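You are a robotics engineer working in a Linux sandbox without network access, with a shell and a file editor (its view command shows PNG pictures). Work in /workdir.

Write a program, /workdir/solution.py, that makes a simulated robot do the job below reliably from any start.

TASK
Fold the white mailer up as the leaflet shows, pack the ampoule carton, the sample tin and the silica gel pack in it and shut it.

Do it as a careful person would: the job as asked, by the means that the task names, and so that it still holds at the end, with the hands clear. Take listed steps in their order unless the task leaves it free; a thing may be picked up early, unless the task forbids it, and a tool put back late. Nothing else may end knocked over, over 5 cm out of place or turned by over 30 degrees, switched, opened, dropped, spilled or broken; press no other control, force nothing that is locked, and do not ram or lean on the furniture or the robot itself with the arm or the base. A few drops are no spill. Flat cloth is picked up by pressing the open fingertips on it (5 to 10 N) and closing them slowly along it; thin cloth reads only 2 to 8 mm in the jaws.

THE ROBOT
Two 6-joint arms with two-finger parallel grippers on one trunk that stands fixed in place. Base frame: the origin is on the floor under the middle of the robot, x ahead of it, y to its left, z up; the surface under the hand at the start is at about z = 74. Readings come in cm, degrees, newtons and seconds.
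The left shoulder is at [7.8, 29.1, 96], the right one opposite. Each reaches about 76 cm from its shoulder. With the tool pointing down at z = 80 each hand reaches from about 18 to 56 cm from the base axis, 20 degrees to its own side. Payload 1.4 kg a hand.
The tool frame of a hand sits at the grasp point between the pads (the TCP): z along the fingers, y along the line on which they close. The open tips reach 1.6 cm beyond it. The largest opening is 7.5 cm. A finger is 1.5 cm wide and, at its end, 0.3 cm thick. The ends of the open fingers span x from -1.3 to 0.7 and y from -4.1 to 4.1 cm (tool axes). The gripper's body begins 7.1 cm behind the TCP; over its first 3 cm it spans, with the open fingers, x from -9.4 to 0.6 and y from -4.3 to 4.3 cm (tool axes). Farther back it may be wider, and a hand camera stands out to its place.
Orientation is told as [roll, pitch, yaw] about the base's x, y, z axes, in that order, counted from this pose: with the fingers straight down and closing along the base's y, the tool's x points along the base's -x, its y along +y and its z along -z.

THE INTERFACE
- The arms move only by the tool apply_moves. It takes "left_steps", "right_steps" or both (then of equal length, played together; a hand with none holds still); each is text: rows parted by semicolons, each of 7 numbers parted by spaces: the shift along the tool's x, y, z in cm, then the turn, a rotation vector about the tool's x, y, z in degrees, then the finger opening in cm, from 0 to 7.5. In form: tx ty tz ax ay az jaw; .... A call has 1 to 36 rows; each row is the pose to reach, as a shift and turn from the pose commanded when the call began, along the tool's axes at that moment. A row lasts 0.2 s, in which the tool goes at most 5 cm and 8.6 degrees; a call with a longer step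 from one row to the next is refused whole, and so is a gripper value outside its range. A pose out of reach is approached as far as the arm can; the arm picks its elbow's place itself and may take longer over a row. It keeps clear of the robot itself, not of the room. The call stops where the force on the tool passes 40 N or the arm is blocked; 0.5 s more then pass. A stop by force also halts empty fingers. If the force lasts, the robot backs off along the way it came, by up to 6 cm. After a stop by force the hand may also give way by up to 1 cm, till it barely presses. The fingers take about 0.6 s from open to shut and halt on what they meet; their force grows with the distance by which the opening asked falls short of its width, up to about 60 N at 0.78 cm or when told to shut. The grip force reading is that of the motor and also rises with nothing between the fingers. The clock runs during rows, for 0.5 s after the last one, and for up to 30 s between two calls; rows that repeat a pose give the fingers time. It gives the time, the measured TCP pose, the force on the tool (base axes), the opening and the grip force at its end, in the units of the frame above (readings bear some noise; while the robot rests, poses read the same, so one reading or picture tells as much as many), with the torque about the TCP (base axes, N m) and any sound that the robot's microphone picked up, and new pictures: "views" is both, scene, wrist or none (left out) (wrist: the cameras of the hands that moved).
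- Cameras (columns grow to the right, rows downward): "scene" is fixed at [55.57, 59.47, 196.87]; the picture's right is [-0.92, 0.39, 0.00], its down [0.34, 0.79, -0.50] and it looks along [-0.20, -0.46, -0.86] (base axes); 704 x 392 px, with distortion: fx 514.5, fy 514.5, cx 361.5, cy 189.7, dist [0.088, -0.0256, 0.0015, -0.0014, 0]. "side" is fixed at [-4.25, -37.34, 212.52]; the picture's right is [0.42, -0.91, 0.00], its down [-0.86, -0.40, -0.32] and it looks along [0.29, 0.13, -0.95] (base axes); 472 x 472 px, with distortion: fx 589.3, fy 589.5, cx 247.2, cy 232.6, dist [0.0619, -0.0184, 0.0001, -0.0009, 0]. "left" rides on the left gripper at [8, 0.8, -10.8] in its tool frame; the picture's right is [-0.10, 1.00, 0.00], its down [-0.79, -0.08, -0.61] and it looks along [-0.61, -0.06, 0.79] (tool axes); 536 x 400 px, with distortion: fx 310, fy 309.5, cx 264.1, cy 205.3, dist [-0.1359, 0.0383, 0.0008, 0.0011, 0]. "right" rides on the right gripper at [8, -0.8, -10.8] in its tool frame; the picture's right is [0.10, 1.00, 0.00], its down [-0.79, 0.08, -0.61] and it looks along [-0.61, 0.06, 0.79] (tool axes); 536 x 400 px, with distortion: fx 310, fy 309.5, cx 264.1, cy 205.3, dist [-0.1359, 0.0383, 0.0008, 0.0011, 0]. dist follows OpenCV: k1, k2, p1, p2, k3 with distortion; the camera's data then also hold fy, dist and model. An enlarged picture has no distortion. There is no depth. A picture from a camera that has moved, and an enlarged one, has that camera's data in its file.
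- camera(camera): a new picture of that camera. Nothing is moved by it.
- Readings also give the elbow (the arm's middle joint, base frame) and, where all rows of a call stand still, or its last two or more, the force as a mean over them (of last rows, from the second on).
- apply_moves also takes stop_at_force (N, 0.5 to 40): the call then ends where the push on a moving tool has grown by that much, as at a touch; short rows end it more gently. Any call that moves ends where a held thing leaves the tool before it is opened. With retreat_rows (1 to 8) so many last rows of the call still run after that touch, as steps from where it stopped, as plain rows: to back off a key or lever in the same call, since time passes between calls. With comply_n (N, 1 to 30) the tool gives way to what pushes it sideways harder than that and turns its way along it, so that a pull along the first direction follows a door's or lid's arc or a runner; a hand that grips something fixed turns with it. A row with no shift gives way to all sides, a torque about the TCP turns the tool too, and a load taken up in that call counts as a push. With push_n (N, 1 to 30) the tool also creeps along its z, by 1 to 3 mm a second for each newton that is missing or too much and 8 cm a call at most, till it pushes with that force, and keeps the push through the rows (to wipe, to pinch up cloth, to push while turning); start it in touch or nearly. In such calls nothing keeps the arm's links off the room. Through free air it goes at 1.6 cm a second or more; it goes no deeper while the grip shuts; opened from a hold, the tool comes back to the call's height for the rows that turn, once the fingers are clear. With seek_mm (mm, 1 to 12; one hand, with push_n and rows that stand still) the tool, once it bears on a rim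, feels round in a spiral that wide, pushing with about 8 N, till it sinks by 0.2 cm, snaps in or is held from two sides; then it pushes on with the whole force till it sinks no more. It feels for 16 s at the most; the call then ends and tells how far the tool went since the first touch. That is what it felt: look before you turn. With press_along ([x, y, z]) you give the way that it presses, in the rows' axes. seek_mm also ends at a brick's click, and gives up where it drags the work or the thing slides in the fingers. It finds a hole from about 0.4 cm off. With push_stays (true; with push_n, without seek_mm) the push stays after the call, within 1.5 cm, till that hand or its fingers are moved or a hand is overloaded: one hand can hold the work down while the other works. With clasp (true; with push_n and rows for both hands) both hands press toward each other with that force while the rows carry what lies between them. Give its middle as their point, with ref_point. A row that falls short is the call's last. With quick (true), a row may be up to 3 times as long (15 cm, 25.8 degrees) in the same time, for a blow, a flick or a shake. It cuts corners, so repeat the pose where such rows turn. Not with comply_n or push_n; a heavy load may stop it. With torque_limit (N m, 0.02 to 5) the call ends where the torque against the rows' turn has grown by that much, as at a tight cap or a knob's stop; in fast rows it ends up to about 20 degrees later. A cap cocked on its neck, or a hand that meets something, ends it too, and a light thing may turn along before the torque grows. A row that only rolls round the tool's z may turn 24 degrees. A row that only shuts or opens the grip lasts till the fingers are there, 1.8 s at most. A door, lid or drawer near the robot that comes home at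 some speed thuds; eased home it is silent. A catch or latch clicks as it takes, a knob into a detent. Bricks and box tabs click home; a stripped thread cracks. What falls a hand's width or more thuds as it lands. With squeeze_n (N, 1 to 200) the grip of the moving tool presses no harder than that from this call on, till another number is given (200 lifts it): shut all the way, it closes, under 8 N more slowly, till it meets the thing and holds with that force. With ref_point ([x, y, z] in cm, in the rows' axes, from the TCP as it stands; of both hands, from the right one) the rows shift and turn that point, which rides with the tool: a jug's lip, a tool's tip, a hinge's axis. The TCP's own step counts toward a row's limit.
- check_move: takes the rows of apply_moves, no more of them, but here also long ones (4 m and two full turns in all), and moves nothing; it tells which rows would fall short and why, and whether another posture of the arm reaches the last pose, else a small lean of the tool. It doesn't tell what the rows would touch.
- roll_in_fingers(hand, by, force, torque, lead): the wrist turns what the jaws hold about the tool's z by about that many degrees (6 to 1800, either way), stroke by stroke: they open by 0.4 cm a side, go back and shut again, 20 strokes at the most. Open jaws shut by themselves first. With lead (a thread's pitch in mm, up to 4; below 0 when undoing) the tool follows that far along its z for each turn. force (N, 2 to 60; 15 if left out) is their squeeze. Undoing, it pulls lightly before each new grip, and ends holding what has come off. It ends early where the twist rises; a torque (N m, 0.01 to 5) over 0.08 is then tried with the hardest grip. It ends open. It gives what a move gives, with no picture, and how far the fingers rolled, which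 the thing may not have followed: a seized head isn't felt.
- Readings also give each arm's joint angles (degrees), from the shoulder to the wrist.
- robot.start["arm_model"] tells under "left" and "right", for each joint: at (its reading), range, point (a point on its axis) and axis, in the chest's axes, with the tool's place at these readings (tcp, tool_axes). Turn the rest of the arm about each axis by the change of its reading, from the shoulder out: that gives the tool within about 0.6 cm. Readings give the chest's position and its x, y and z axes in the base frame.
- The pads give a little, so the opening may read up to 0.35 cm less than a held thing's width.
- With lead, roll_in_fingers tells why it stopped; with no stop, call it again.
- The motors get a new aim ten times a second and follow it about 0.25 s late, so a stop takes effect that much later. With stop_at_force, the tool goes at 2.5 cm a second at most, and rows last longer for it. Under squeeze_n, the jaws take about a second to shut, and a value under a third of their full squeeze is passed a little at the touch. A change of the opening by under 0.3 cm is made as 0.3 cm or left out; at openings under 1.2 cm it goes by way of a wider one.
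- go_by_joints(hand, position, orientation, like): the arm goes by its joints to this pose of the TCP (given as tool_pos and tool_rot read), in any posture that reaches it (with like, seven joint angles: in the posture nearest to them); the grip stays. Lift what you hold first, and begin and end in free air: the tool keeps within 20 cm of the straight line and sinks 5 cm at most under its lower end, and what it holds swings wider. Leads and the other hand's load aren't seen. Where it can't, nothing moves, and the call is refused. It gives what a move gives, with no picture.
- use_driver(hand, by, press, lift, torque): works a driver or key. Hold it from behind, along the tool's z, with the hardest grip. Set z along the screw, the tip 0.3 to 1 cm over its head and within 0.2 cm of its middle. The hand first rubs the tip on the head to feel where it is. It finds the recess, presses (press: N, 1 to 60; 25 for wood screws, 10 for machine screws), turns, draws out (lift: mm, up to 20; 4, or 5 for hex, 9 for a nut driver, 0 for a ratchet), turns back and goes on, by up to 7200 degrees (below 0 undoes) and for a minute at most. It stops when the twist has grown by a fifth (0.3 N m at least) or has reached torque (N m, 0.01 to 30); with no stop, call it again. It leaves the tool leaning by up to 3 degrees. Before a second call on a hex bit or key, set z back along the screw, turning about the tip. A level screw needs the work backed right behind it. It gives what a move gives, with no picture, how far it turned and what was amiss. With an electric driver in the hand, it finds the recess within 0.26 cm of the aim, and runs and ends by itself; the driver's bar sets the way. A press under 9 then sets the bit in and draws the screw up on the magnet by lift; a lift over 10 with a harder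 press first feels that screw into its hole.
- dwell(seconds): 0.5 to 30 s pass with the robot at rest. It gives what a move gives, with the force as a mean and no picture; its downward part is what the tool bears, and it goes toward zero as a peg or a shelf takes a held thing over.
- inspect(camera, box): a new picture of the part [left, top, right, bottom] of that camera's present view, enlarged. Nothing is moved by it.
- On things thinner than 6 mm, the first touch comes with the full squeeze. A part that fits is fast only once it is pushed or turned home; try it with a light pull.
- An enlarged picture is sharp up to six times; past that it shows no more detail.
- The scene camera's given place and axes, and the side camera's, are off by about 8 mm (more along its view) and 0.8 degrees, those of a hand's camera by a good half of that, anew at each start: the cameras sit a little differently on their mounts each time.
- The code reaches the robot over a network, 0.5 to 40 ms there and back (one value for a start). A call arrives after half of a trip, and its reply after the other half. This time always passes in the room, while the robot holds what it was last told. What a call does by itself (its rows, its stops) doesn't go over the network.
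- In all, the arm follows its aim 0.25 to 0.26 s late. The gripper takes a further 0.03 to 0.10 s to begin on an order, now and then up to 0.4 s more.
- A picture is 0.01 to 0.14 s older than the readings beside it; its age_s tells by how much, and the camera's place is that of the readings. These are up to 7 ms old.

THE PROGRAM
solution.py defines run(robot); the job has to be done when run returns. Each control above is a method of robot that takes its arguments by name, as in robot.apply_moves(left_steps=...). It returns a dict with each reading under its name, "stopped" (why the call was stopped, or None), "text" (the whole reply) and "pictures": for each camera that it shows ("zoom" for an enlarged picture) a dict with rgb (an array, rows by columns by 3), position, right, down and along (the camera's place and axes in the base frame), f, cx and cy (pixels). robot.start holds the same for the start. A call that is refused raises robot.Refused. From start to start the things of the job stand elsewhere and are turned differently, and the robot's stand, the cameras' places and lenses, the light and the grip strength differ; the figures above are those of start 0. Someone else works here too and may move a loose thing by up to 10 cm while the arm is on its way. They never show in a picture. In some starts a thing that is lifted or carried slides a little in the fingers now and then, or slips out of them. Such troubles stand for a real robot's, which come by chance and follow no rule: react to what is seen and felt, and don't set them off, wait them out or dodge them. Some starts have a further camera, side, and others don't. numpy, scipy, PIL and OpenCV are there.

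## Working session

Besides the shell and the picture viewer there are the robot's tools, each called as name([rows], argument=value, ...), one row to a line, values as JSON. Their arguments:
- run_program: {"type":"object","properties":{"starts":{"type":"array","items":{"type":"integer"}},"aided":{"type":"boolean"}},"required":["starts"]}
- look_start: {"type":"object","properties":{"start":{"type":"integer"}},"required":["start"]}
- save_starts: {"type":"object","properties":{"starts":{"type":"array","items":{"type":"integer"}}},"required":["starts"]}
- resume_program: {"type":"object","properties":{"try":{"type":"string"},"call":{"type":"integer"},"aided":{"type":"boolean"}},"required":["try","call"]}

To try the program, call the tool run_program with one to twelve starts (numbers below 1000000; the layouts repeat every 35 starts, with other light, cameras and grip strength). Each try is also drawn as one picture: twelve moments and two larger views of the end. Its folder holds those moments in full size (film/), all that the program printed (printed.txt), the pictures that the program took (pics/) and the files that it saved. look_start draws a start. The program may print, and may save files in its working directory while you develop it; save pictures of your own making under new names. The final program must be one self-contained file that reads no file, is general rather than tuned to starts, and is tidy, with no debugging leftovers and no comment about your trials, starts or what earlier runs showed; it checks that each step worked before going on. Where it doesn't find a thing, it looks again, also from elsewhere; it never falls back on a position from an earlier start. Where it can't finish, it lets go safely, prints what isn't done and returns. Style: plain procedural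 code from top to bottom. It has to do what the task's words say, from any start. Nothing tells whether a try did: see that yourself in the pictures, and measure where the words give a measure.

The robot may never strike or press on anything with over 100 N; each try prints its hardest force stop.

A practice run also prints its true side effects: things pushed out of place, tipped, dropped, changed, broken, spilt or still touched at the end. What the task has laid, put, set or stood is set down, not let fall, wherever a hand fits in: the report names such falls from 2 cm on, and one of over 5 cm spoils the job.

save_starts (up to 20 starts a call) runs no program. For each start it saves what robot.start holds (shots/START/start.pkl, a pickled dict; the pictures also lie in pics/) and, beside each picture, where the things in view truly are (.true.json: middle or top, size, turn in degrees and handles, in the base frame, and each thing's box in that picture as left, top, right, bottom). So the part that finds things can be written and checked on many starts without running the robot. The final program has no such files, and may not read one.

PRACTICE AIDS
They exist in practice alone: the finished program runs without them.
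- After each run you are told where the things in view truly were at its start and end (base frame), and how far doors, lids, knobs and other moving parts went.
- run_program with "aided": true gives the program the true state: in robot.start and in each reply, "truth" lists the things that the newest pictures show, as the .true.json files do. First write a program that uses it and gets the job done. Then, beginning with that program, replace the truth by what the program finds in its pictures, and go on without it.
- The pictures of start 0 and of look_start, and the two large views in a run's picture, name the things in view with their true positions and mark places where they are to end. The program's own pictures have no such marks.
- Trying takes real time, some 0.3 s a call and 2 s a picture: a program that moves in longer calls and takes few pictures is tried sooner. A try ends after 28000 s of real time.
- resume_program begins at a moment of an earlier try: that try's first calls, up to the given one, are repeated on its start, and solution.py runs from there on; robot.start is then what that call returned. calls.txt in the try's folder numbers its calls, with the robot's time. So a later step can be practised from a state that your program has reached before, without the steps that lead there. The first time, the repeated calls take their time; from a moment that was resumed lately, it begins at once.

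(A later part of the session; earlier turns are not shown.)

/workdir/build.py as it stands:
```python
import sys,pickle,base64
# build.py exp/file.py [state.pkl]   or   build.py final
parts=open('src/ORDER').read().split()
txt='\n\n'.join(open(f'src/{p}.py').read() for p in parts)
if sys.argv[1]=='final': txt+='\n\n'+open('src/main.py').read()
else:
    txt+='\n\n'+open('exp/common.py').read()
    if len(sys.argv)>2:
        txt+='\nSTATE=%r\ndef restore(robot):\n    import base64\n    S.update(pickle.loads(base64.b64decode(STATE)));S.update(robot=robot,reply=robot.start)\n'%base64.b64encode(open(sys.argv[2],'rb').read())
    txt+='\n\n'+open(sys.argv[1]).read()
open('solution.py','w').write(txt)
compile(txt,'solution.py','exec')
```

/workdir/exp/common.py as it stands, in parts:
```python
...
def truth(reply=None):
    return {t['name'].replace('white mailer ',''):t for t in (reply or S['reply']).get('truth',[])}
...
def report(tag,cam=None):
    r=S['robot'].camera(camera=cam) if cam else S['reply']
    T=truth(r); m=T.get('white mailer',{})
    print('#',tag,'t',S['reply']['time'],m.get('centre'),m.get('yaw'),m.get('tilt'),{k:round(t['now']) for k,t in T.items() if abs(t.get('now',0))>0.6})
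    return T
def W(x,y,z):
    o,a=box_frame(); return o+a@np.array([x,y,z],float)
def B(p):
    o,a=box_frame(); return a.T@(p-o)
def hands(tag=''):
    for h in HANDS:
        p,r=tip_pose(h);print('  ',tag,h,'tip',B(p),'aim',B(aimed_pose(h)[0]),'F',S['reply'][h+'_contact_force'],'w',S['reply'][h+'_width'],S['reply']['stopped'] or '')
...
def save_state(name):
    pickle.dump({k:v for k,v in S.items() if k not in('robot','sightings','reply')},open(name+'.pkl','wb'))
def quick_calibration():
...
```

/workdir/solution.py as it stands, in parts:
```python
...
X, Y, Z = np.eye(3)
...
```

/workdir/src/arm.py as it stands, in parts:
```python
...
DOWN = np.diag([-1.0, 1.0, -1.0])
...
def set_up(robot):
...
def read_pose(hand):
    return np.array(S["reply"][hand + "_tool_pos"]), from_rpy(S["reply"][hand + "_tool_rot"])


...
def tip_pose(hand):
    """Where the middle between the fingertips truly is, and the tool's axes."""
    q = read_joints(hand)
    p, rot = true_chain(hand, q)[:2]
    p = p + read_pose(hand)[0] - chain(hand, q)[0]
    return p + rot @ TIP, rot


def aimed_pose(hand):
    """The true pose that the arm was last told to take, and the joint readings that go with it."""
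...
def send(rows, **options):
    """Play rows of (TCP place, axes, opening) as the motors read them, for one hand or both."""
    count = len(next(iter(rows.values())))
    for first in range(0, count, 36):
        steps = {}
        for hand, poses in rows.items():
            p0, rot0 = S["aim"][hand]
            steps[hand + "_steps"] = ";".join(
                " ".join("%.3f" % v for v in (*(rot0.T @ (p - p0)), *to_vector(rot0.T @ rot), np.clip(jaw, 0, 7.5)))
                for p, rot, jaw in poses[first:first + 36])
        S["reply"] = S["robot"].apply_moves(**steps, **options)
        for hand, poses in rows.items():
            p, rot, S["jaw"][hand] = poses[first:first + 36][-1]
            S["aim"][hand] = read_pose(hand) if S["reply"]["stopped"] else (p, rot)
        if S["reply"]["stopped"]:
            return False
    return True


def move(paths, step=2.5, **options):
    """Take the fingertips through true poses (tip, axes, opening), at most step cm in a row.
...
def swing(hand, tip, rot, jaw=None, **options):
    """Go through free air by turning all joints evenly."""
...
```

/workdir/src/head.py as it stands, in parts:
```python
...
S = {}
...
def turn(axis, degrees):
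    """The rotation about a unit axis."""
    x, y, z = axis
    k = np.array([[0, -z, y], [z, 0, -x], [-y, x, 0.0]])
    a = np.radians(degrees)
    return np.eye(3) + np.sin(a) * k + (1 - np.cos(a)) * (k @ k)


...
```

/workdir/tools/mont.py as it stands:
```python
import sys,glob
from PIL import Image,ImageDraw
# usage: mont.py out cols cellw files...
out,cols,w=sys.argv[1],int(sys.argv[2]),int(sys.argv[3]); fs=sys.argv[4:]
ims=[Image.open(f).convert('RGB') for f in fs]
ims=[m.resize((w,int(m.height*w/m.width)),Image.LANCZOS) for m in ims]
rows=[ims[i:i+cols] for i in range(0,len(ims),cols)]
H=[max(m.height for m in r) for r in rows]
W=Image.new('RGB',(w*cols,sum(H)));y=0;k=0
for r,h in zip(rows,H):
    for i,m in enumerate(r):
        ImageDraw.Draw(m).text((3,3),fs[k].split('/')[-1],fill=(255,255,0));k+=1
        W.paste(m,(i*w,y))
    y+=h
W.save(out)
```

run_program(starts=[19], aided=true)

```text
start 19: the program ran to its end; ended at 50 s after 41 calls; force stops 1, the hardest at 50 N; side effects: none; picture: runs/009_start19/film.png
truly, at the start (base frame, cm): white mailer middle [40.1, 6.0, 74.1], turned -89.0 degrees; ampoule carton middle [29.4, 35.9, 74.8], turned 7.0 degrees; white mailer inside top [40.5, 6.0, 74.3], turned -89.0 degrees; sample tin middle [58.5, 27.0, 74.8], turned -166.0 degrees; silica gel pack middle [37.7, -22.4, 74.8], turned 93.0 degrees; white mailer left front ear middle [30.9, 17.5, 74.1], turned to -0.0 degrees (shut 90.0, open 0.0); white mailer left wall top middle [39.9, 22.2, 74.1], turned to 0.0 degrees (shut 90.0, open 0.0); white mailer left outer wall middle [39.9, 18.6, 74.1], turned to -0.0 degrees (shut 90.0, open 0.0); white mailer left inner wall middle [39.8, 25.7, 74.1], turned to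 0.0 degrees (shut 90.0, open 0.0); white mailer right front ear middle [31.3, -5.7, 74.1], turned to -0.0 degrees (shut 90.0, open 0.0); white mailer front wall middle [31.0, 5.9, 74.1], turned to 0.0 degrees (shut 90.0, open 0.0); white mailer left back ear middle [49.0, 17.8, 74.1], turned to 0.0 degrees (shut 90.0, open 0.0); white mailer right outer wall middle [40.3, -6.6, 74.1], turned to -0.0 degrees (shut 90.0, open 0.0); white mailer right wall top middle [40.4, -10.2, 74.1], turned to 0.0 degrees (shut 90.0, open 0.0); white mailer right inner wall middle [40.4, -13.7, 74.1], turned to 0.0 degrees (shut 90.0, open 0.0); white mailer back wall middle [49.3, 6.2, 74.1], turned to -0.0 degrees (shut 90.0, open 0.0)
truly, at the end (base frame, cm): white mailer middle [40.1, 6.0, 74.1], turned -89.0 degrees; ampoule carton middle [29.3, 36.2, 74.8], turned 8.0 degrees; white mailer inside top [40.5, 6.0, 74.3], turned -89.0 degrees; sample tin middle [58.5, 27.0, 74.8], turned -166.0 degrees; silica gel pack middle [37.7, -22.4, 74.8], turned 93.0 degrees; white mailer right inner wall middle [40.4, -13.7, 74.1], turned to 0.0 degrees (shut 90.0, open 0.0); white mailer left inner wall middle [39.8, 25.7, 74.1], turned to 0.0 degrees (shut 90.0, open 0.0); white mailer right wall top middle [40.4, -10.2, 74.1], turned to 0.0 degrees (shut 90.0, open 0.0); white mailer right front ear middle [31.3, -5.7, 74.1], turned to -0.0 degrees (shut 90.0, open 0.0); white mailer left wall top middle [39.9, 22.2, 74.1], turned to 0.0 degrees (shut 90.0, open 0.0); white mailer right outer wall middle [40.3, -6.6, 74.1], turned to -0.0 degrees (shut 90.0, open 0.0); white mailer left front ear middle [30.9, 17.5, 74.1], turned to -0.0 degrees (shut 90.0, open 0.0); white mailer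 left outer wall middle [39.9, 18.6, 74.1], turned to -0.0 degrees (shut 90.0, open 0.0); white mailer right back ear middle [49.3, -5.5, 74.1], turned to 0.0 degrees (shut 90.0, open 0.0); white mailer left back ear middle [49.0, 17.8, 74.1], turned to 0.0 degrees (shut 90.0, open 0.0); white mailer front wall middle [31.0, 5.9, 74.1], turned to 0.0 degrees (shut 90.0, open 0.0)
truly, parts that move: white mailer left front ear turns from 90 (shut) to 0 (open) degrees: -0 at the start, -0 to -0 on the way, -0 at the end; white mailer left wall top turns from 90 (shut) to 0 (open) degrees: 0 at the start, 0 to 0 on the way, 0 at the end; white mailer left outer wall turns from 90 (shut) to 0 (open) degrees: -0 at the start, -0 to -0 on the way, -0 at the end; white mailer left inner wall turns from 90 (shut) to 0 (open) degrees: 0 at the start, 0 to 0 on the way, 0 at the end; white mailer right front ear turns from 90 (shut) to 0 (open) degrees: -0 at the start, -0 to -0 on the way, -0 at the end; white mailer front wall turns from 90 (shut) to 0 (open) degrees: 0 at the start, 0 to 0 on the way, 0 at the end; white mailer left back ear turns from 90 (shut) to 0 (open) degrees: 0 at the start, 0 to 0 on the way, 0 at the end; white mailer right outer wall turns from 90 (shut) to 0 (open) degrees: -0 at the start, -0 to -0 on the way, -0 at the end
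 0.2   1.16 -0.11  0.    0.02  0.02  0.62  0.2   0.   -0.   -0.32  0.01  0.46 -0.28  0.03 -0.34  0.28 -0.36  0.32 -0.47  0.1 ]
right [-0.42  0.01 -0.18  2.03  1.25 -0.76  0.    0.05  0.01  0.5   0.21  0.    0.85  0.22  0.06 -0.12  0.11 -0.03 -0.68  0.23  0.81 -0.18  0.03 -0.07]
scene [-0.38  0.05 -0.26 -0.12  0.24 -0.58]
SAVED at 21.6
left 2 [-28.07  -8.03   2.15] [ 0.39 -0.01  0.04] [-0.9, 0.2, 1.2] None
left 1 [-28.1   -8.01   1.13] [ 0.41 -0.11  0.04] [0.0, 0.6, 0.7] None
left 0.6 [-28.13  -8.     0.72] [ 0.39 -0.02  0.04] [-0.1, 0.2, -0.1] None
left 0.3 [-28.11  -8.14   0.38] [0.38 0.08 0.14] [-0.2, 0.0, 1.0] None
left 0 [-28.12  -8.12   0.09] [0.38 0.08 0.14] [-0.2, -0.8, 0.5] None
left -0.3 [-28.14  -8.16  -0.03] [0.35 0.27 0.24] [-1.1, 0.4, 7.3] None
left -0.6 [-28.13  -8.19  -0.1 ] [0.32 0.47 0.14] [-0.2, 0.1, 19.7] None
left -1 [-28.08  -8.37  -0.19] [0.22 1.15 0.04] [0.9, 0.0, 27.9] None
left -1.5 [-28.08  -8.7   -0.51] [0.13 1.83 0.15] [0.1, 0.0, 35.6] None
left -2 [-27.92  -8.36  -0.07] [-0.24  1.58  0.15] [2.2, -1.3, 18.5] stopped in row 1 (left hand): the force on the tool passed its limit at 50 N (the readings are from after the stop); the commanded pose is now the measured one
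left 0 [-27.97  -8.3   -0.04] [-0.13  0.8   0.14] [1.3, -1.4, 15.7] None
left 0.5 [-27.95  -8.28   0.05] [-0.1   0.61  0.14] [2.5, 0.1, 3.7] None
left 2 [-27.95  -8.18   1.42] [0.01 0.53 0.14] [1.6, 0.1, -0.9] None
left 8 [-27.87  -8.32   7.4 ] [-0.    0.63  0.14] [0.5, 0.4, -1.3] None
right 2 [24.59 -8.06  2.15] [-0.15  0.03  0.49] [-0.4, -0.4, 1.3] None
right 1 [24.5  -8.03  1.07] [-0.15  0.04  0.49] [-0.6, -0.3, 1.6] None
right 0.6 [24.56 -8.09  0.76] [-0.19  0.13  0.59] [-0.6, -0.1, 0.9] None
right 0.3 [24.57 -8.03  0.45] [-0.16  0.04  0.49] [-0.8, -0.4, 1.4] None
right 0 [24.5  -8.04  0.1 ] [-0.16  0.04  0.49] [-0.1, -0.1, -0.2] None
right -0.3 [24.51 -8.02 -0.16] [-0.16  0.04  0.49] [-0.1, -0.3, 4.4] None
right -0.6 [24.6  -8.02 -0.22] [-0.22  0.22  0.39] [0.9, -0.7, 11.1] None
right -1 [24.54 -8.11 -0.28] [-0.13  0.26  0.49] [2.6, -0.7, 21.2] None
right -1.5 [24.63 -8.46 -0.61] [-0.45  1.4   0.59] [1.6, -0.6, 30.4] None
right -2 [24.69 -8.6  -0.79] [-0.36  1.75  0.59] [0.8, -0.5, 36.2] None
right 0 [24.52 -8.05 -0.11] [0.15 0.36 0.29] [1.9, -0.1, 0.7] None
right 0.5 [24.53 -8.1   0.34] [0.22 0.17 0.29] [-0.2, -0.3, -1.0] None
right 2 [24.48 -8.06  1.91] [0.22 0.17 0.29] [-0.2, 1.2, -0.9] None
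right 8 [24.47 -8.13  7.9 ] [0.19 0.26 0.29] [-0.4, -0.9, -1.3] None
```

```bash
cd /workdir; d=$(ls -d runs/* | tail -1); cat $d/printed.txt; head -20 $d/calls.txt; ls $d
```

```text
the left hand cannot reach [42.2  4.2 84. ]
the left hand cannot reach [42.1  5.1 81. ]
the right hand cannot reach [38.4  5.  88. ]
the right hand cannot reach [42.2  7.8 84. ]
the right hand cannot reach [42.1  6.9 81. ]
the right hand cannot reach [35.6 11.  84. ]
true [ 40.1    6.   -89.07] fit [ 40.2    6.14 -88.81] [0.58 0.86 0.62 0.72 0.36 0.33 0.07] [True, True, True, True, True, True, False]
left [-0.44  0.04 -0.13  0.2   1.16 -0.11  0.    0.02  0.02  0.62  0.2   0.   -0.   -0.32  0.01  0.46 -0.28  0.03 -0.34  0.28 -0.36  0.32 -0.47  0.1 ]
right [-0.42  0.01 -0.18  2.03  1.25 -0.76  0.    0.05  0.01  0.5   0.21  0.    0.85  0.22  0.06 -0.12  0.11 -0.03 -0.68  0.23  0.81 -0.18  0.03 -0.07]
scene [-0.38  0.05 -0.26 -0.12  0.24 -0.58]
SAVED at 21.6
left 2 [-28.07  -8.03   2.15] [ 0.39 -0.01  0.04] [-0.9, 0.2, 1.2] None
left 1 [-28.1   -8.01   1.13] [ 0.41 -0.11  0.04] [0.0, 0.6, 0.7] None
left 0.6 [-28.13  -8.     0.72] [ 0.39 -0.02  0.04] [-0.1, 0.2, -0.1] None
left 0.3 [-28.11  -8.14   0.38] [0.38 0.08 0.14] [-0.2, 0.0, 1.0] None
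left 0 [-28.12  -8.12   0.09] [0.38 0.08 0.14] [-0.2, -0.8, 0.5] None
left -0.3 [-28.14  -8.16  -0.03] [0.35 0.27 0.24] [-1.1, 0.4, 7.3] None
left -0.6 [-28.13  -8.19  -0.1 ] [0.32 0.47 0.14] [-0.2, 0.1, 19.7] None
left -1 [-28.08  -8.37  -0.19] [0.22 1.15 0.04] [0.9, 0.0, 27.9] None
left -1.5 [-28.08  -8.7   -0.51] [0.13 1.83 0.15] [0.1, 0.0, 35.6] None
left -2 [-27.92  -8.36  -0.07] [-0.24  1.58  0.15] [2.2, -1.3, 18.5] stopped in row 1 (left hand): the force on the tool passed its limit at 50 N (the readings are from after the stop); the commanded pose is now the measured one
left 0 [-27.97  -8.3   -0.04] [-0.13  0.8   0.14] [1.3, -1.4, 15.7] None
left 0.5 [-27.95  -8.28   0.05] [-0.1   0.61  0.14] [2.5, 0.1, 3.7] None
left 2 [-27.95  -8.18   1.42] [0.01 0.53 0.14] [1.6, 0.1, -0.9] None
left 8 [-27.87  -8.32   7.4 ] [-0.    0.63  0.14] [0.5, 0.4, -1.3] None
right 2 [24.59 -8.06  2.15] [-0.15  0.03  0.49] [-0.4, -0.4, 1.3] None
right 1 [24.5  -8.03  1.07] [-0.15  0.04  0.49] [-0.6, -0.3, 1.6] None
right 0.6 [24.56 -8.09  0.76] [-0.19  0.13  0.59] [-0.6, -0.1, 0.9] None
right 0.3 [24.57 -8.03  0.45] [-0.16  0.04  0.49] [-0.8, -0.4, 1.4] None
right 0 [24.5  -8.04  0.1 ] [-0.16  0.04  0.49] [-0.1, -0.1, -0.2] None
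right -0.3 [24.51 -8.02 -0.16] [-0.16  0.04  0.49] [-0.1, -0.3, 4.4] None
right -0.6 [24.6  -8.02 -0.22] [-0.22  0.22  0.39] [0.9, -0.7, 11.1] None
right -1 [24.54 -8.11 -0.28] [-0.13  0.26  0.49] [2.6, -0.7, 21.2] None
right -1.5 [24.63 -8.46 -0.61] [-0.45  1.4   0.59] [1.6, -0.6, 30.4] None
right -2 [24.69 -8.6  -0.79] [-0.36  1.75  0.59] [0.8, -0.5, 36.2] None
right 0 [24.52 -8.05 -0.11] [0.15 0.36 0.29] [1.9, -0.1, 0.7] None
right 0.5 [24.53 -8.1   0.34] [0.22 0.17 0.29] [-0.2, -0.3, -1.0] None
right 2 [24.48 -8.06  1.91] [0.22 0.17 0.29] [-0.2, 1.2, -0.9] None
right 8 [24.47 -8.13  7.9 ] [0.19 0.26 0.29] [-0.4, -0.9, -1.3] None
1 1.8 s apply_moves
2 3.3 s apply_moves
3 5.1 s apply_moves
4 6.9 s apply_moves
5 10.1 s apply_moves
6 12.5 s apply_moves
7 15.3 s apply_moves
8 17.1 s apply_moves
9 19.6 s apply_moves
10 19.6 s camera
11 21.6 s apply_moves
12 23.4 s apply_moves
13 25.1 s apply_moves
14 25.8 s apply_moves
15 26.6 s apply_moves
16 27.3 s apply_moves
17 28.0 s apply_moves
18 28.8 s apply_moves
19 29.5 s apply_moves
20 30.2 s apply_moves
calls.txt
film
film.png
pics
printed.txt
s1.pkl
solution.py
```

```bash
cd /workdir; cat >> exp/common.py <<'E'
def att(heading,lean=0,bank=0):
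    return turn(Z,S['box'][2]+heading)@turn(X,bank)@turn(Y,-lean)@DOWN
def angs(*names):
    T=truth(); m=T.get('white mailer',{})
    return [T[n]['now'] if n in T else None for n in names],m.get('centre'),m.get('yaw'),m.get('tilt')
E
cat > exp/e2.py <<'E'
def run(robot):
    set_up(robot); quick_calibration()
    swing('left',W(-6,0,10),att(20,30),0)
    swing('right',W(6,-14,10),att(170,20),0)
    save_state('s1'); print('SAVED at',S['reply']['time'])
    move({'left':[(W(-6,0,1),att(20,30),0),(W(-6,0,0),att(20,30),0)]},step=1.5);hands()
    def arc(a,r,off=0.35):
        a=np.radians(a); return W(5,-5.9-r*np.cos(a)-off*np.sin(a),.12+r*np.sin(a)-off*np.cos(a))
    R=att(180,20,-20)
    move({'right':[(W(5,-13.5,1.5),R,0),(W(5,-13.5,0.1),R,0)]},step=1.5);hands();report('down','side')
    for y,z in((-12.9,.1),(-12.6,.1),(-12.4,.1),(-12.3,.3),(-12.2,.6),(-12.0,1.0),(-11.6,1.4)):
        move({'right':[(W(5,y,z),R,0)]},step=.3);print(y,z,B(tip_pose('right')[0]),S['reply']['right_contact_force'],angs('front wall'))
    report('lifted','side');robot.camera(camera='right')
    for a in(45,70,90,110,130,150):
        move({'right':[(arc(b,5.5),R,0) for b in np.arange(20,a+1,5)]},step=1);print(a,B(tip_pose('right')[0]),S['reply']['right_contact_force']);report('held','side')
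        move({'right':[(arc(b,5.5),R,0) for b in np.arange(a,9,-5)]},step=1);report('free','side')
    robot.dwell(seconds=20);report('later','side')
E
python3 build.py exp/e2.py
```

```text
(no output)
```

run_program(starts=[5], aided=true)

```text
start 5: the program ran to its end; ended at 113 s after 52 calls; force stops 0; side effects: sp box is still touched; picture: runs/010_start5/film.png
truly, at the start (base frame, cm): white mailer middle [35.9, -1.4, 74.1], turned -77.0 degrees; ampoule carton middle [27.2, 26.9, 74.8], turned 8.0 degrees; white mailer inside top [36.3, -1.3, 74.3], turned -77.0 degrees; sample tin middle [35.2, 38.1, 74.8], turned -43.0 degrees; silica gel pack middle [27.6, -31.3, 74.8], turned 17.0 degrees; white mailer left inner wall middle [31.5, 17.9, 74.1], turned to 0.0 degrees (shut 90.0, open 0.0); white mailer left wall top middle [32.3, 14.4, 74.1], turned to 0.0 degrees (shut 90.0, open 0.0); white mailer front wall middle [27.0, -3.4, 74.1], turned to 0.0 degrees (shut 90.0, open 0.0); white mailer left back ear middle [42.1, 12.0, 74.1], turned to 0.0 degrees (shut 90.0, open 0.0); white mailer right front ear middle [29.7, -14.7, 74.1], turned to -0.0 degrees (shut 90.0, open 0.0); white mailer left outer wall middle [33.1, 10.9, 74.1], turned to -0.0 degrees (shut 90.0, open 0.0); white mailer left front ear middle [24.5, 8.0, 74.1], turned to -0.0 degrees (shut 90.0, open 0.0); white mailer right outer wall middle [38.7, -13.6, 74.1], turned to -0.0 degrees (shut 90.0, open 0.0); white mailer left lid wing middle [51.3, 13.0, 74.1], turned to 0.0 degrees (shut 90.0, open 0.0); white mailer right wall top middle [39.5, -17.1, 74.1], turned to 0.0 degrees (shut 90.0, open 0.0); white mailer back wall middle [44.8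, 0.7, 74.1], turned to -0.0 degrees (shut 90.0, open 0.0)
truly, at the end (base frame, cm): white mailer middle [36.0, -1.5, 74.1], turned -77.0 degrees; ampoule carton middle [27.2, 26.9, 74.8], turned 8.0 degrees; white mailer inside top [36.4, -1.4, 74.3], turned -77.0 degrees; sample tin middle [35.2, 38.1, 74.8], turned -43.0 degrees; silica gel pack middle [27.6, -31.3, 74.8], turned 17.0 degrees; white mailer left outer wall middle [33.2, 10.8, 74.1], turned to 0.0 degrees (shut 90.0, open 0.0); white mailer front wall middle [27.1, -3.5, 74.1], turned to 0.0 degrees (shut 90.0, open 0.0); white mailer right front ear middle [29.8, -14.8, 74.2], turned to -0.0 degrees (shut 90.0, open 0.0); white mailer left wall top middle [32.4, 14.3, 74.2], turned to -0.0 degrees (shut 90.0, open 0.0); white mailer left front ear middle [24.6, 7.9, 74.2], turned to 0.0 degrees (shut 90.0, open 0.0); white mailer left back ear middle [42.2, 11.9, 74.2], turned to 0.0 degrees (shut 90.0, open 0.0); white mailer back wall middle [44.9, 0.6, 74.1], turned to 0.0 degrees (shut 90.0, open 0.0); white mailer left inner wall middle [31.6, 17.7, 74.2], turned to -0.0 degrees (shut 90.0, open 0.0); white mailer right outer wall middle [38.8, -13.8, 74.1], turned to -0.0 degrees (shut 90.0, open 0.0); white mailer right wall top middle [39.6, -17.3, 74.2], turned to -0.0 degrees (shut 90.0, open 0.0); white mailer right inner wall middle [40.4, -20.7, 74.2], turned to -0.0 degrees (shut 90.0, open 0.0)
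truly, parts that move: white mailer left inner wall turns from 90 (shut) to 0 (open) degrees: 0 at the start, 0 to 0 on the way, -0 at the end; white mailer left wall top turns from 90 (shut) to 0 (open) degrees: 0 at the start, 0 to 0 on the way, -0 at the end; white mailer front wall turns from 90 (shut) to 0 (open) degrees: 0 at the start, 0 to 0 on the way, 0 at the end; white mailer left back ear turns from 90 (shut) to 0 (open) degrees: 0 at the start, 0 to 0 on the way, 0 at the end; white mailer right front ear turns from 90 (shut) to 0 (open) degrees: -0 at the start, -0 to -0 on the way, -0 at the end; white mailer left outer wall turns from 90 (shut) to 0 (open) degrees: -0 at the start, -0 to -0 on the way, 0 at the end; white mailer left front ear turns from 90 (shut) to 0 (open) degrees: -0 at the start, -0 to -0 on the way, 0 at the end; white mailer right outer wall turns from 90 (shut) to 0 (open) degrees: -0 at the start, -0 to -0 on the way, -0 at the end
nd cannot reach [37.9 -2.3 81. ]
the right hand cannot reach [38.   0.4 84. ]
the right hand cannot reach [37.9 -0.5 81. ]
true [ 35.9  -1.4 -77. ] fit [ 36.34  -1.94 -77.15] [0.71 0.82 0.57 0.57 0.61 0.76 0.74 0.53 0.13] [True, True, True, True, True, False, True, True, False]
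left [ 0.16 -0.02 -0.23  1.81  1.84  2.2   0.   -0.    0.    0.58  0.23 -0.    1.09 -0.77 -0.32  0.33 -0.35 -0.01  0.03 -0.54  0.01 -0.26 -0.3  -0.25]
right [ 0.15 -0.1  -0.63 -3.15  1.36  2.65  0.    0.02 -0.04  0.54  0.29 -0.   -1.41 -0.67 -0.02 -0.27 -0.    0.01  0.25  0.02 -0.48 -0.28  0.21  0.07]
scene [ 0.14  0.64  0.63 -0.39 -0.16  0.58]
SAVED at 31.8
    left tip [-6.08  0.02  0.4 ] aim [-6. -0. -0.] F [-3.2, 1.8, 10.6] w 0.0 
    right tip [  6.02 -14.05  10.1 ] aim [  6. -14.  10.] F [-0.7, -0.3, 0.1] w 0.0 
    left tip [-6.09  0.01  0.4 ] aim [-6. -0. -0.] F [-2.3, 3.1, 10.7] w 0.0 
    right tip [  5.12 -13.6    2.72] aim [  5.  -13.5   0.1] F [-0.1, 0.5, 1.3] w 0.0 
# down t 35.8 [35.9, -1.4, 74.1] -77.0 0 {}
-12.9 0.1 [  5.05 -13.03   2.73] [-1.7, -0.2, 0.4] ([0.0], [35.9, -1.4, 74.1], -77.0, 0)
-12.6 0.1 [  5.14 -12.58   2.75] [-0.1, -0.9, 1.2] ([0.0], [35.9, -1.4, 74.1], -77.0, 0)
-12.4 0.1 [  5.19 -12.35   2.68] [-1.3, -1.2, 1.1] ([0.0], [35.9, -1.4, 74.1], -77.0, 0)
-12.3 0.3 [  5.23 -12.22   2.76] [0.0, 0.4, -0.2] ([0.0], [35.9, -1.4, 74.1], -77.0, 0)
-12.2 0.6 [  5.2  -12.07   3.02] [0.4, 0.0, -1.4] ([0.0], [35.9, -1.4, 74.1], -77.0, 0)
-12.0 1.0 [  5.2  -11.78   3.51] [-0.2, 1.0, -1.8] ([0.0], [35.9, -1.4, 74.1], -77.0, 0)
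-11.6 1.4 [  5.15 -11.49   3.81] [-0.2, 0.9, -2.1] ([0.0], [35.9, -1.4, 74.1], -77.0, 0)
# lifted t 42.1 [35.9, -1.4, 74.1] -77.0 0 {}
45 [ 5.25 -9.86  6.08] [-1.2, 0.1, -0.5]
# held t 43.9 [35.9, -1.4, 74.1] -77.0 0 {}
# free t 46.1 [35.9, -1.4, 74.1] -77.0 0 {}
70 [ 5.26 -7.81  7.52] [-2.2, -0.3, 0.0]
# held t 48.9 [35.9, -1.4, 74.1] -77.0 0 {}
# free t 52.1 [35.9, -1.4, 74.1] -77.0 0 {}
90 [ 5.35 -5.92  7.91] [-1.2, -1.0, -0.6]
# held t 55.9 [35.9, -1.4, 74.1] -77.0 0 {}
# free t 59.9 [35.9, -1.4, 74.1] -77.0 0 {}
110 [ 5.37 -4.08  7.54] [0.1, -1.0, 0.3]
# held t 64.3 [35.9, -1.4, 74.1] -77.0 0 {}
# free t 69.2 [36.0, -1.4, 74.1] -77.0 0 {}
130 [ 5.48 -2.56  6.63] [-2.3, -0.9, 0.9]
# held t 74.4 [36.0, -1.4, 74.1] -77.0 0 {}
# free t 80.0 [36.0, -1.4, 74.1] -77.0 0 {}
150 [ 5.49 -1.29  5.11] [-1.8, 0.4, 0.0]
# held t 86.0 [36.0, -1.4, 74.1] -77.0 0 {}
# free t 92.5 [36.0, -1.4, 74.1] -77.0 0 {}
# later t 92.5 [36.0, -1.5, 74.1] -77.0 0 {}
```

```bash
cd /workdir; d=$(ls -d runs/* | tail -1); ls $d/pics | grep png | tr '\n' ' '; grep -n "31.8" $d/calls.txt; python3 tools/mont.py tmp/m.png 2 700 $d/pics/017_side.png $d/film/05*.png
```

```text
000_left.png 000_right.png 000_scene.png 000_side.png 002_left.png 003_left.png 005_left.png 006_left.png 009_right.png 010_right.png 012_right.png 013_right.png 016_scene.png 022_side.png 032_side.png 033_right.png 035_side.png 037_side.png 040_side.png 042_side.png 045_side.png 047_side.png 050_side.png 052_side.png 055_side.png 058_side.png 061_side.png 064_side.png 067_side.png 14:14 31.8 s apply_movesTraceback (most recent call last):
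  File "/workdir/tools/mont.py", line 5, in <module>
    ims=[Image.open(f).convert('RGB') for f in fs]
         ~~~~~~~~~~^^^
    fp = builtins.open(filename, "rb")
FileNotFoundError: [Errno 2] No such file or directory: 'runs/010_start5/pics/017_side.png'
```

```bash
cd /workdir; d=$(ls -d runs/* | tail -1); python3 tools/mont.py tmp/m.png 2 600 $d/pics/022_side.png $d/film/05*.png
cat > exp/e3.py <<'E'
def run(robot):
    restore(robot)
    move({'left':[(W(-6,0,1),att(20,30),0),(W(-6,0,0),att(20,30),0)]},step=1.5);hands()
    R=att(180,20,-20)
    move({'right':[(W(5,-13.5,1.5),R,0),(W(5,-13.5,0.1),R,0)]},step=1.5);hands();print(S['reply']['text']); print(aimed_pose('right')[2])
E
python3 build.py exp/e3.py $d/s1.pkl
```

```text
(no output)
```

View /workdir/tmp/m.png

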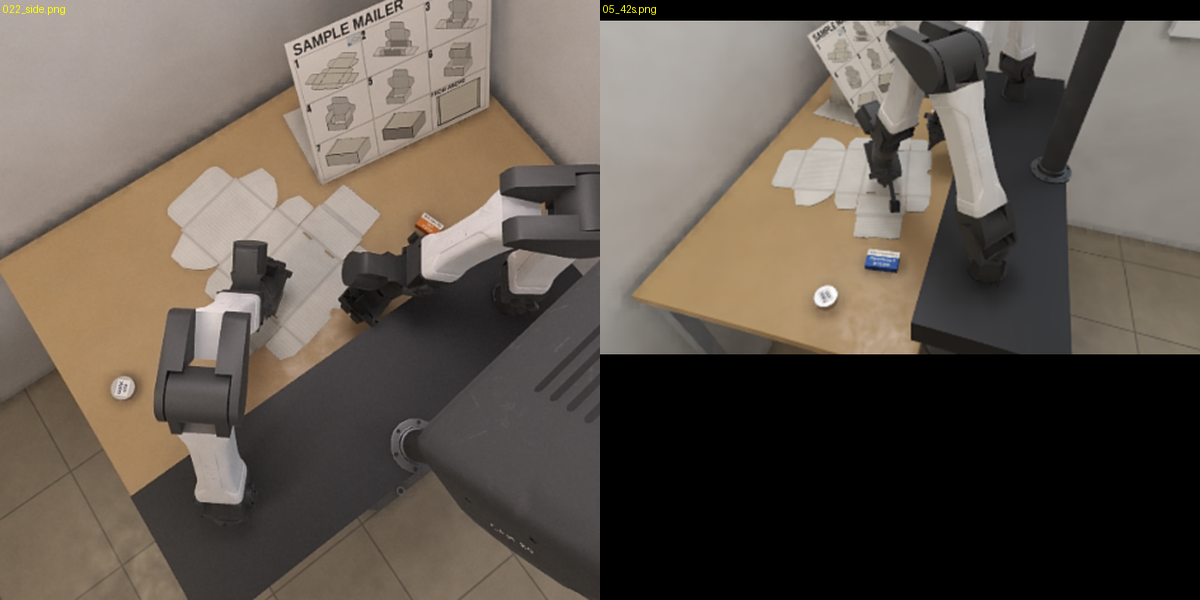

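resume_program(try="runs/010_start5", call=14, aided=true)

```text
start 5: the program ran to its end; ended at 36 s after 2 calls; force stops 0; side effects: sp box is still touched; picture: runs/011_start5/film.png
truly, at the start (base frame, cm): white mailer middle [35.9, -1.4, 74.1], turned -77.0 degrees; ampoule carton middle [27.2, 26.9, 74.8], turned 8.0 degrees; white mailer inside top [36.3, -1.3, 74.3], turned -77.0 degrees; sample tin middle [35.2, 38.1, 74.8], turned -43.0 degrees; silica gel pack middle [27.6, -31.3, 74.8], turned 17.0 degrees; white mailer left inner wall middle [31.5, 17.9, 74.1], turned to 0.0 degrees (shut 90.0, open 0.0); white mailer left wall top middle [32.3, 14.4, 74.1], turned to 0.0 degrees (shut 90.0, open 0.0); white mailer front wall middle [27.0, -3.4, 74.1], turned to 0.0 degrees (shut 90.0, open 0.0); white mailer left back ear middle [42.1, 12.0, 74.1], turned to 0.0 degrees (shut 90.0, open 0.0); white mailer right front ear middle [29.7, -14.7, 74.1], turned to -0.0 degrees (shut 90.0, open 0.0); white mailer left outer wall middle [33.1, 10.9, 74.1], turned to -0.0 degrees (shut 90.0, open 0.0); white mailer left front ear middle [24.5, 8.0, 74.1], turned to -0.0 degrees (shut 90.0, open 0.0); white mailer right outer wall middle [38.7, -13.6, 74.1], turned to -0.0 degrees (shut 90.0, open 0.0); white mailer left lid wing middle [51.3, 13.0, 74.1], turned to 0.0 degrees (shut 90.0, open 0.0); white mailer right wall top middle [39.5, -17.1, 74.1], turned to 0.0 degrees (shut 90.0, open 0.0); white mailer back wall middle [44.8, 0.7, 74.1], turned to -0.0 degrees (shut 90.0, open 0.0)
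truly, at the end (base frame, cm): white mailer middle [35.9, -1.4, 74.1], turned -77.0 degrees; ampoule carton middle [27.2, 26.9, 74.8], turned 8.0 degrees; white mailer inside top [36.3, -1.3, 74.3], turned -77.0 degrees; sample tin middle [35.2, 38.1, 74.8], turned -43.0 degrees; silica gel pack middle [27.6, -31.3, 74.8], turned 17.0 degrees; white mailer left outer wall middle [33.1, 10.9, 74.1], turned to 0.0 degrees (shut 90.0, open 0.0); white mailer front wall middle [27.0, -3.4, 74.2], turned to 0.0 degrees (shut 90.0, open 0.0); white mailer right front ear middle [29.7, -14.7, 74.2], turned to -0.0 degrees (shut 90.0, open 0.0); white mailer left wall top middle [32.3, 14.4, 74.2], turned to -0.0 degrees (shut 90.0, open 0.0); white mailer left front ear middle [24.5, 7.9, 74.2], turned to 0.0 degrees (shut 90.0, open 0.0); white mailer left back ear middle [42.1, 12.0, 74.1], turned to 0.0 degrees (shut 90.0, open 0.0); white mailer back wall middle [44.9, 0.7, 74.1], turned to 0.0 degrees (shut 90.0, open 0.0); white mailer left inner wall middle [31.5, 17.8, 74.2], turned to -0.0 degrees (shut 90.0, open 0.0); white mailer right outer wall middle [38.7, -13.7, 74.2], turned to 0.0 degrees (shut 90.0, open 0.0); white mailer left lid wing middle [51.3, 13.0, 74.2], turned to 0.0 degrees (shut 90.0, open 0.0); white mailer lid middle [53.6, 2.7, 74.2], turned to -0.0 degrees (shut 90.0, open 0.0)
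truly, parts that move: white mailer left inner wall turns from 90 (shut) to 0 (open) degrees: 0 at the start, 0 to 0 on the way, -0 at the end; white mailer left wall top turns from 90 (shut) to 0 (open) degrees: 0 at the start, 0 to 0 on the way, -0 at the end; white mailer front wall turns from 90 (shut) to 0 (open) degrees: 0 at the start, 0 to 0 on the way, 0 at the end; white mailer left back ear turns from 90 (shut) to 0 (open) degrees: 0 at the start, 0 to 0 on the way, 0 at the end; white mailer right front ear turns from 90 (shut) to 0 (open) degrees: -0 at the start, -0 to -0 on the way, -0 at the end; white mailer left outer wall turns from 90 (shut) to 0 (open) degrees: -0 at the start, -0 to -0 on the way, 0 at the end; white mailer left front ear turns from 90 (shut) to 0 (open) degrees: -0 at the start, -0 to -0 on the way, 0 at the end; white mailer right outer wall turns from 90 (shut) to 0 (open) degrees: -0 at the start, -0 to -0 on the way, 0 at the end
    left tip [-6.1  -0.    0.39] aim [-6. -0. -0.] F [-2.5, 2.4, 11.0] w 0.0 
    right tip [  6.03 -14.04  10.09] aim [  6. -14.  10.] F [-0.8, -1.3, 0.3] w 0.0 
    left tip [-6.1  -0.01  0.38] aim [-6. -0. -0.] F [-2.4, 2.8, 11.0] w 0.0 
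    right tip [  5.12 -13.61   2.74] aim [  5.  -13.5   0.1] F [0.1, -0.7, 0.6] w 0.0 
time: 35.8
left_tool_pos: [33.75, 4.72, 76.28]
left_tool_rot: [-0.4, -32.6, -59.3]
left_contact_force: [-2.4, 2.8, 11.0]
left_torque: [0.08, 0.04, 0.02]
left_width: 0.0
left_finger_force: 37.7
left_joint angles: [39.5, 27.2, 0.0, 130.9, -9.0, 79.1, -16.9]
left_elbow: [16.79, 21.1, 119.52]
right_tool_pos: [24.17, -10.99, 77.6]
right_tool_rot: [-14.8, -18.4, 108.9]
right_contact_force: [0.1, -0.7, 0.6]
right_torque: [-0.01, -0.02, 0.0]
right_width: 0.0
right_finger_force: 38.3
right_joint angles: [49.3, 7.6, 0.0, 152.9, -2.7, 82.3, -55.7]
right_elbow: [9.59, -25.82, 122.2]
right hand out of reach, approached as far as the arm can: row 6 (row 6: the arm would meet the robot's body; short by 1.3 cm and 3.0 degrees)
right joints allow a turn about the tool's z of: [50.0, 0.0]
chest position: [-0.02, -0.01, 96.0]
chest axes: [[1.0, 0.0, 0.0002], [0.0, 1.0, 0.0], [-0.0002, 0.0, 1.0]]
[ 50.89  15.42 156.32 -16.25  84.45 -56.96]
```

```bash
cd /workdir; python3 - <<'E'
s=open('src/arm.py').read()
s=s.replace('''        for hand, poses in rows.items():
            p, rot, S["jaw"][hand] = poses[first:first + 36][-1]
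            S["aim"][hand] = read_pose(hand) if S["reply"]["stopped"] else (p, rot)
        if S["reply"]["stopped"]:
            return False
''','''        short = [hand for hand in rows if hand + " hand out of reach" in S["reply"]["text"]]
        for hand, poses in rows.items():
            p, rot, S["jaw"][hand] = poses[first:first + 36][-1]
            S["aim"][hand] = read_pose(hand) if S["reply"]["stopped"] or hand in short else (p, rot)
        if S["reply"]["stopped"] or short:
            print("!!", S["reply"]["stopped"], [l for l in S["reply"]["text"].split("\\n") if "out of reach" in l])
            return False
''')
open('src/arm.py','w').write(s)
E
cat > exp/e3.py <<'E'
def run(robot):
    restore(robot)
    move({'left':[(W(-6,0,1),att(20,30),0),(W(-6,0,0.15),att(20,30),0)]},step=1.5)
    def arc(a,r,off=0.35):
        a=np.radians(a); return W(5,-5.9-r*np.cos(a)-off*np.sin(a),.12+r*np.sin(a)-off*np.cos(a))
    R=att(180,5,-8)
    move({'right':[(W(5,-13.5,1.5),R,0),(W(5,-13.5,-0.1),R,0)]},step=1.5);hands()
    for y,z in((-12.9,-.1),(-12.6,-.1),(-12.4,-.1),(-12.3,.3),(-12.2,.6),(-12.0,1.0),(-11.6,1.4)):
        move({'right':[(W(5,y,z),R,0)]},step=.3);print(y,z,B(tip_pose('right')[0]),S['reply']['right_contact_force'],angs('front wall'))
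    report('lifted','side');robot.camera(camera='right')
    if not truth()['front wall']['now']>5: return
    for a in(45,70,90,110,130,150):
        move({'right':[(arc(b,5.5),R,0) for b in np.arange(20,a+1,5)]},step=1);print(a,B(tip_pose('right')[0]),S['reply']['right_contact_force']);report('held','side')
        move({'right':[(arc(b,5.5),R,0) for b in np.arange(a,9,-5)]},step=1);report('free','side')
    robot.dwell(seconds=20);report('later','side')
E
python3 build.py exp/e3.py runs/010_start5/s1.pkl
```

```text
(no output)
```

resume_program(try="runs/010_start5", call=14, aided=true)

```text
start 5: the program ran to its end; ended at 43 s after 11 calls; force stops 0; side effects: sp box is still touched; picture: runs/012_start5/film.png
truly, at the start (base frame, cm): white mailer middle [35.9, -1.4, 74.1], turned -77.0 degrees; ampoule carton middle [27.2, 26.9, 74.8], turned 8.0 degrees; white mailer inside top [36.3, -1.3, 74.3], turned -77.0 degrees; sample tin middle [35.2, 38.1, 74.8], turned -43.0 degrees; silica gel pack middle [27.6, -31.3, 74.8], turned 17.0 degrees; white mailer left inner wall middle [31.5, 17.9, 74.1], turned to 0.0 degrees (shut 90.0, open 0.0); white mailer left wall top middle [32.3, 14.4, 74.1], turned to 0.0 degrees (shut 90.0, open 0.0); white mailer front wall middle [27.0, -3.4, 74.1], turned to 0.0 degrees (shut 90.0, open 0.0); white mailer left back ear middle [42.1, 12.0, 74.1], turned to 0.0 degrees (shut 90.0, open 0.0); white mailer right front ear middle [29.7, -14.7, 74.1], turned to -0.0 degrees (shut 90.0, open 0.0); white mailer left outer wall middle [33.1, 10.9, 74.1], turned to -0.0 degrees (shut 90.0, open 0.0); white mailer left front ear middle [24.5, 8.0, 74.1], turned to -0.0 degrees (shut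 90.0, open 0.0); white mailer right outer wall middle [38.7, -13.6, 74.1], turned to -0.0 degrees (shut 90.0, open 0.0); white mailer left lid wing middle [51.3, 13.0, 74.1], turned to 0.0 degrees (shut 90.0, open 0.0); white mailer right wall top middle [39.5, -17.1, 74.1], turned to 0.0 degrees (shut 90.0, open 0.0); white mailer back wall middle [44.8, 0.7, 74.1], turned to -0.0 degrees (shut 90.0, open 0.0)
truly, at the end (base frame, cm): white mailer middle [36.0, -1.4, 74.1], turned -77.0 degrees; ampoule carton middle [27.2, 26.9, 74.8], turned 8.0 degrees; white mailer inside top [36.4, -1.3, 74.3], turned -77.0 degrees; sample tin middle [35.2, 38.1, 74.8], turned -43.0 degrees; silica gel pack middle [27.6, -31.3, 74.8], turned 17.0 degrees; white mailer left outer wall middle [33.1, 10.9, 74.1], turned to 0.0 degrees (shut 90.0, open 0.0); white mailer front wall middle [27.1, -3.5, 74.2], turned to 0.0 degrees (shut 90.0, open 0.0); white mailer right front ear middle [29.8, -14.8, 74.2], turned to -0.0 degrees (shut 90.0, open 0.0); white mailer left wall top middle [32.3, 14.4, 74.1], turned to -0.0 degrees (shut 90.0, open 0.0); white mailer left front ear middle [24.6, 7.9, 74.2], turned to 0.0 degrees (shut 90.0, open 0.0); white mailer left back ear middle [42.1, 12.0, 74.1], turned to 0.0 degrees (shut 90.0, open 0.0); white mailer back wall middle [44.9, 0.7, 74.1], turned to 0.0 degrees (shut 90.0, open 0.0); white mailer left inner wall middle [31.5, 17.8, 74.2], turned to -0.0 degrees (shut 90.0, open 0.0); white mailer right outer wall middle [38.8, -13.7, 74.1], turned to -0.0 degrees (shut 90.0, open 0.0); white mailer right wall top middle [39.6, -17.2, 74.1], turned to -0.0 degrees (shut 90.0, open 0.0); white mailer left lid wing middle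 [51.3, 13.1, 74.2], turned to 0.0 degrees (shut 90.0, open 0.0)
truly, parts that move: white mailer left inner wall turns from 90 (shut) to 0 (open) degrees: 0 at the start, 0 to 0 on the way, -0 at the end; white mailer left wall top turns from 90 (shut) to 0 (open) degrees: 0 at the start, 0 to 0 on the way, -0 at the end; white mailer front wall turns from 90 (shut) to 0 (open) degrees: 0 at the start, 0 to 0 on the way, 0 at the end; white mailer left back ear turns from 90 (shut) to 0 (open) degrees: 0 at the start, 0 to 0 on the way, 0 at the end; white mailer right front ear turns from 90 (shut) to 0 (open) degrees: -0 at the start, -0 to -0 on the way, -0 at the end; white mailer left outer wall turns from 90 (shut) to 0 (open) degrees: -0 at the start, -0 to -0 on the way, 0 at the end; white mailer left front ear turns from 90 (shut) to 0 (open) degrees: -0 at the start, -0 to -0 on the way, 0 at the end; white mailer right outer wall turns from 90 (shut) to 0 (open) degrees: -0 at the start, -0 to -0 on the way, -0 at the end
    left tip [-6.1  -0.    0.43] aim [-6.   -0.    0.15] F [-1.1, 1.3, 5.9] w 0.0 
    right tip [  4.99 -13.6    0.05] aim [  5.  -13.5  -0.1] F [-1.2, -0.9, 5.8] w 0.0 
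-12.9 -0.1 [  5.09 -13.5    0.01] [-4.9, -1.0, 7.8] ([0.0], [35.9, -1.4, 74.1], -77.0, 0)
-12.6 -0.1 [  5.1  -13.48   0.  ] [-4.7, -0.5, 7.9] ([0.0], [35.9, -1.4, 74.1], -77.0, 0)
-12.4 -0.1 [  5.08 -13.45  -0.02] [-5.2, -0.8, 9.0] ([0.0], [35.9, -1.4, 74.1], -77.0, 0)
-12.3 0.3 [  5.1  -12.64   0.16] [-0.6, -0.9, -0.1] ([0.0], [35.9, -1.4, 74.1], -77.0, 0)
-12.2 0.6 [  4.99 -12.46   0.42] [-0.2, 0.4, -0.7] ([0.0], [36.0, -1.4, 74.1], -77.0, 0)
-12.0 1.0 [  4.88 -12.08   0.84] [0.3, 0.9, -1.9] ([0.0], [36.0, -1.4, 74.1], -77.0, 0)
-11.6 1.4 [  4.86 -11.67   1.27] [0.3, -1.2, -0.3] ([0.0], [36.0, -1.4, 74.1], -77.0, 0)
# lifted t 42.6 [36.0, -1.4, 74.1] -77.0 0 {}
```

```bash
cd /workdir; python3 - <<'E'
s=open('exp/e3.py').read()
s=s.replace("((-12.9,-.1),(-12.6,-.1),(-12.4,-.1),(-12.3,.3),(-12.2,.6),(-12.0,1.0),(-11.6,1.4))","((-13.5,.15),(-12.6,.15),(-12.2,.15),(-11.9,.15),(-11.9,.4),(-11.85,.7),(-11.8,1.1),(-11.6,1.6),(-11.3,2.2))").replace("W(-6,0,0.15)","W(-6,0,-0.15)")
open('exp/e3.py','w').write(s)
E
python3 build.py exp/e3.py runs/010_start5/s1.pkl
```

```text
(no output)
```

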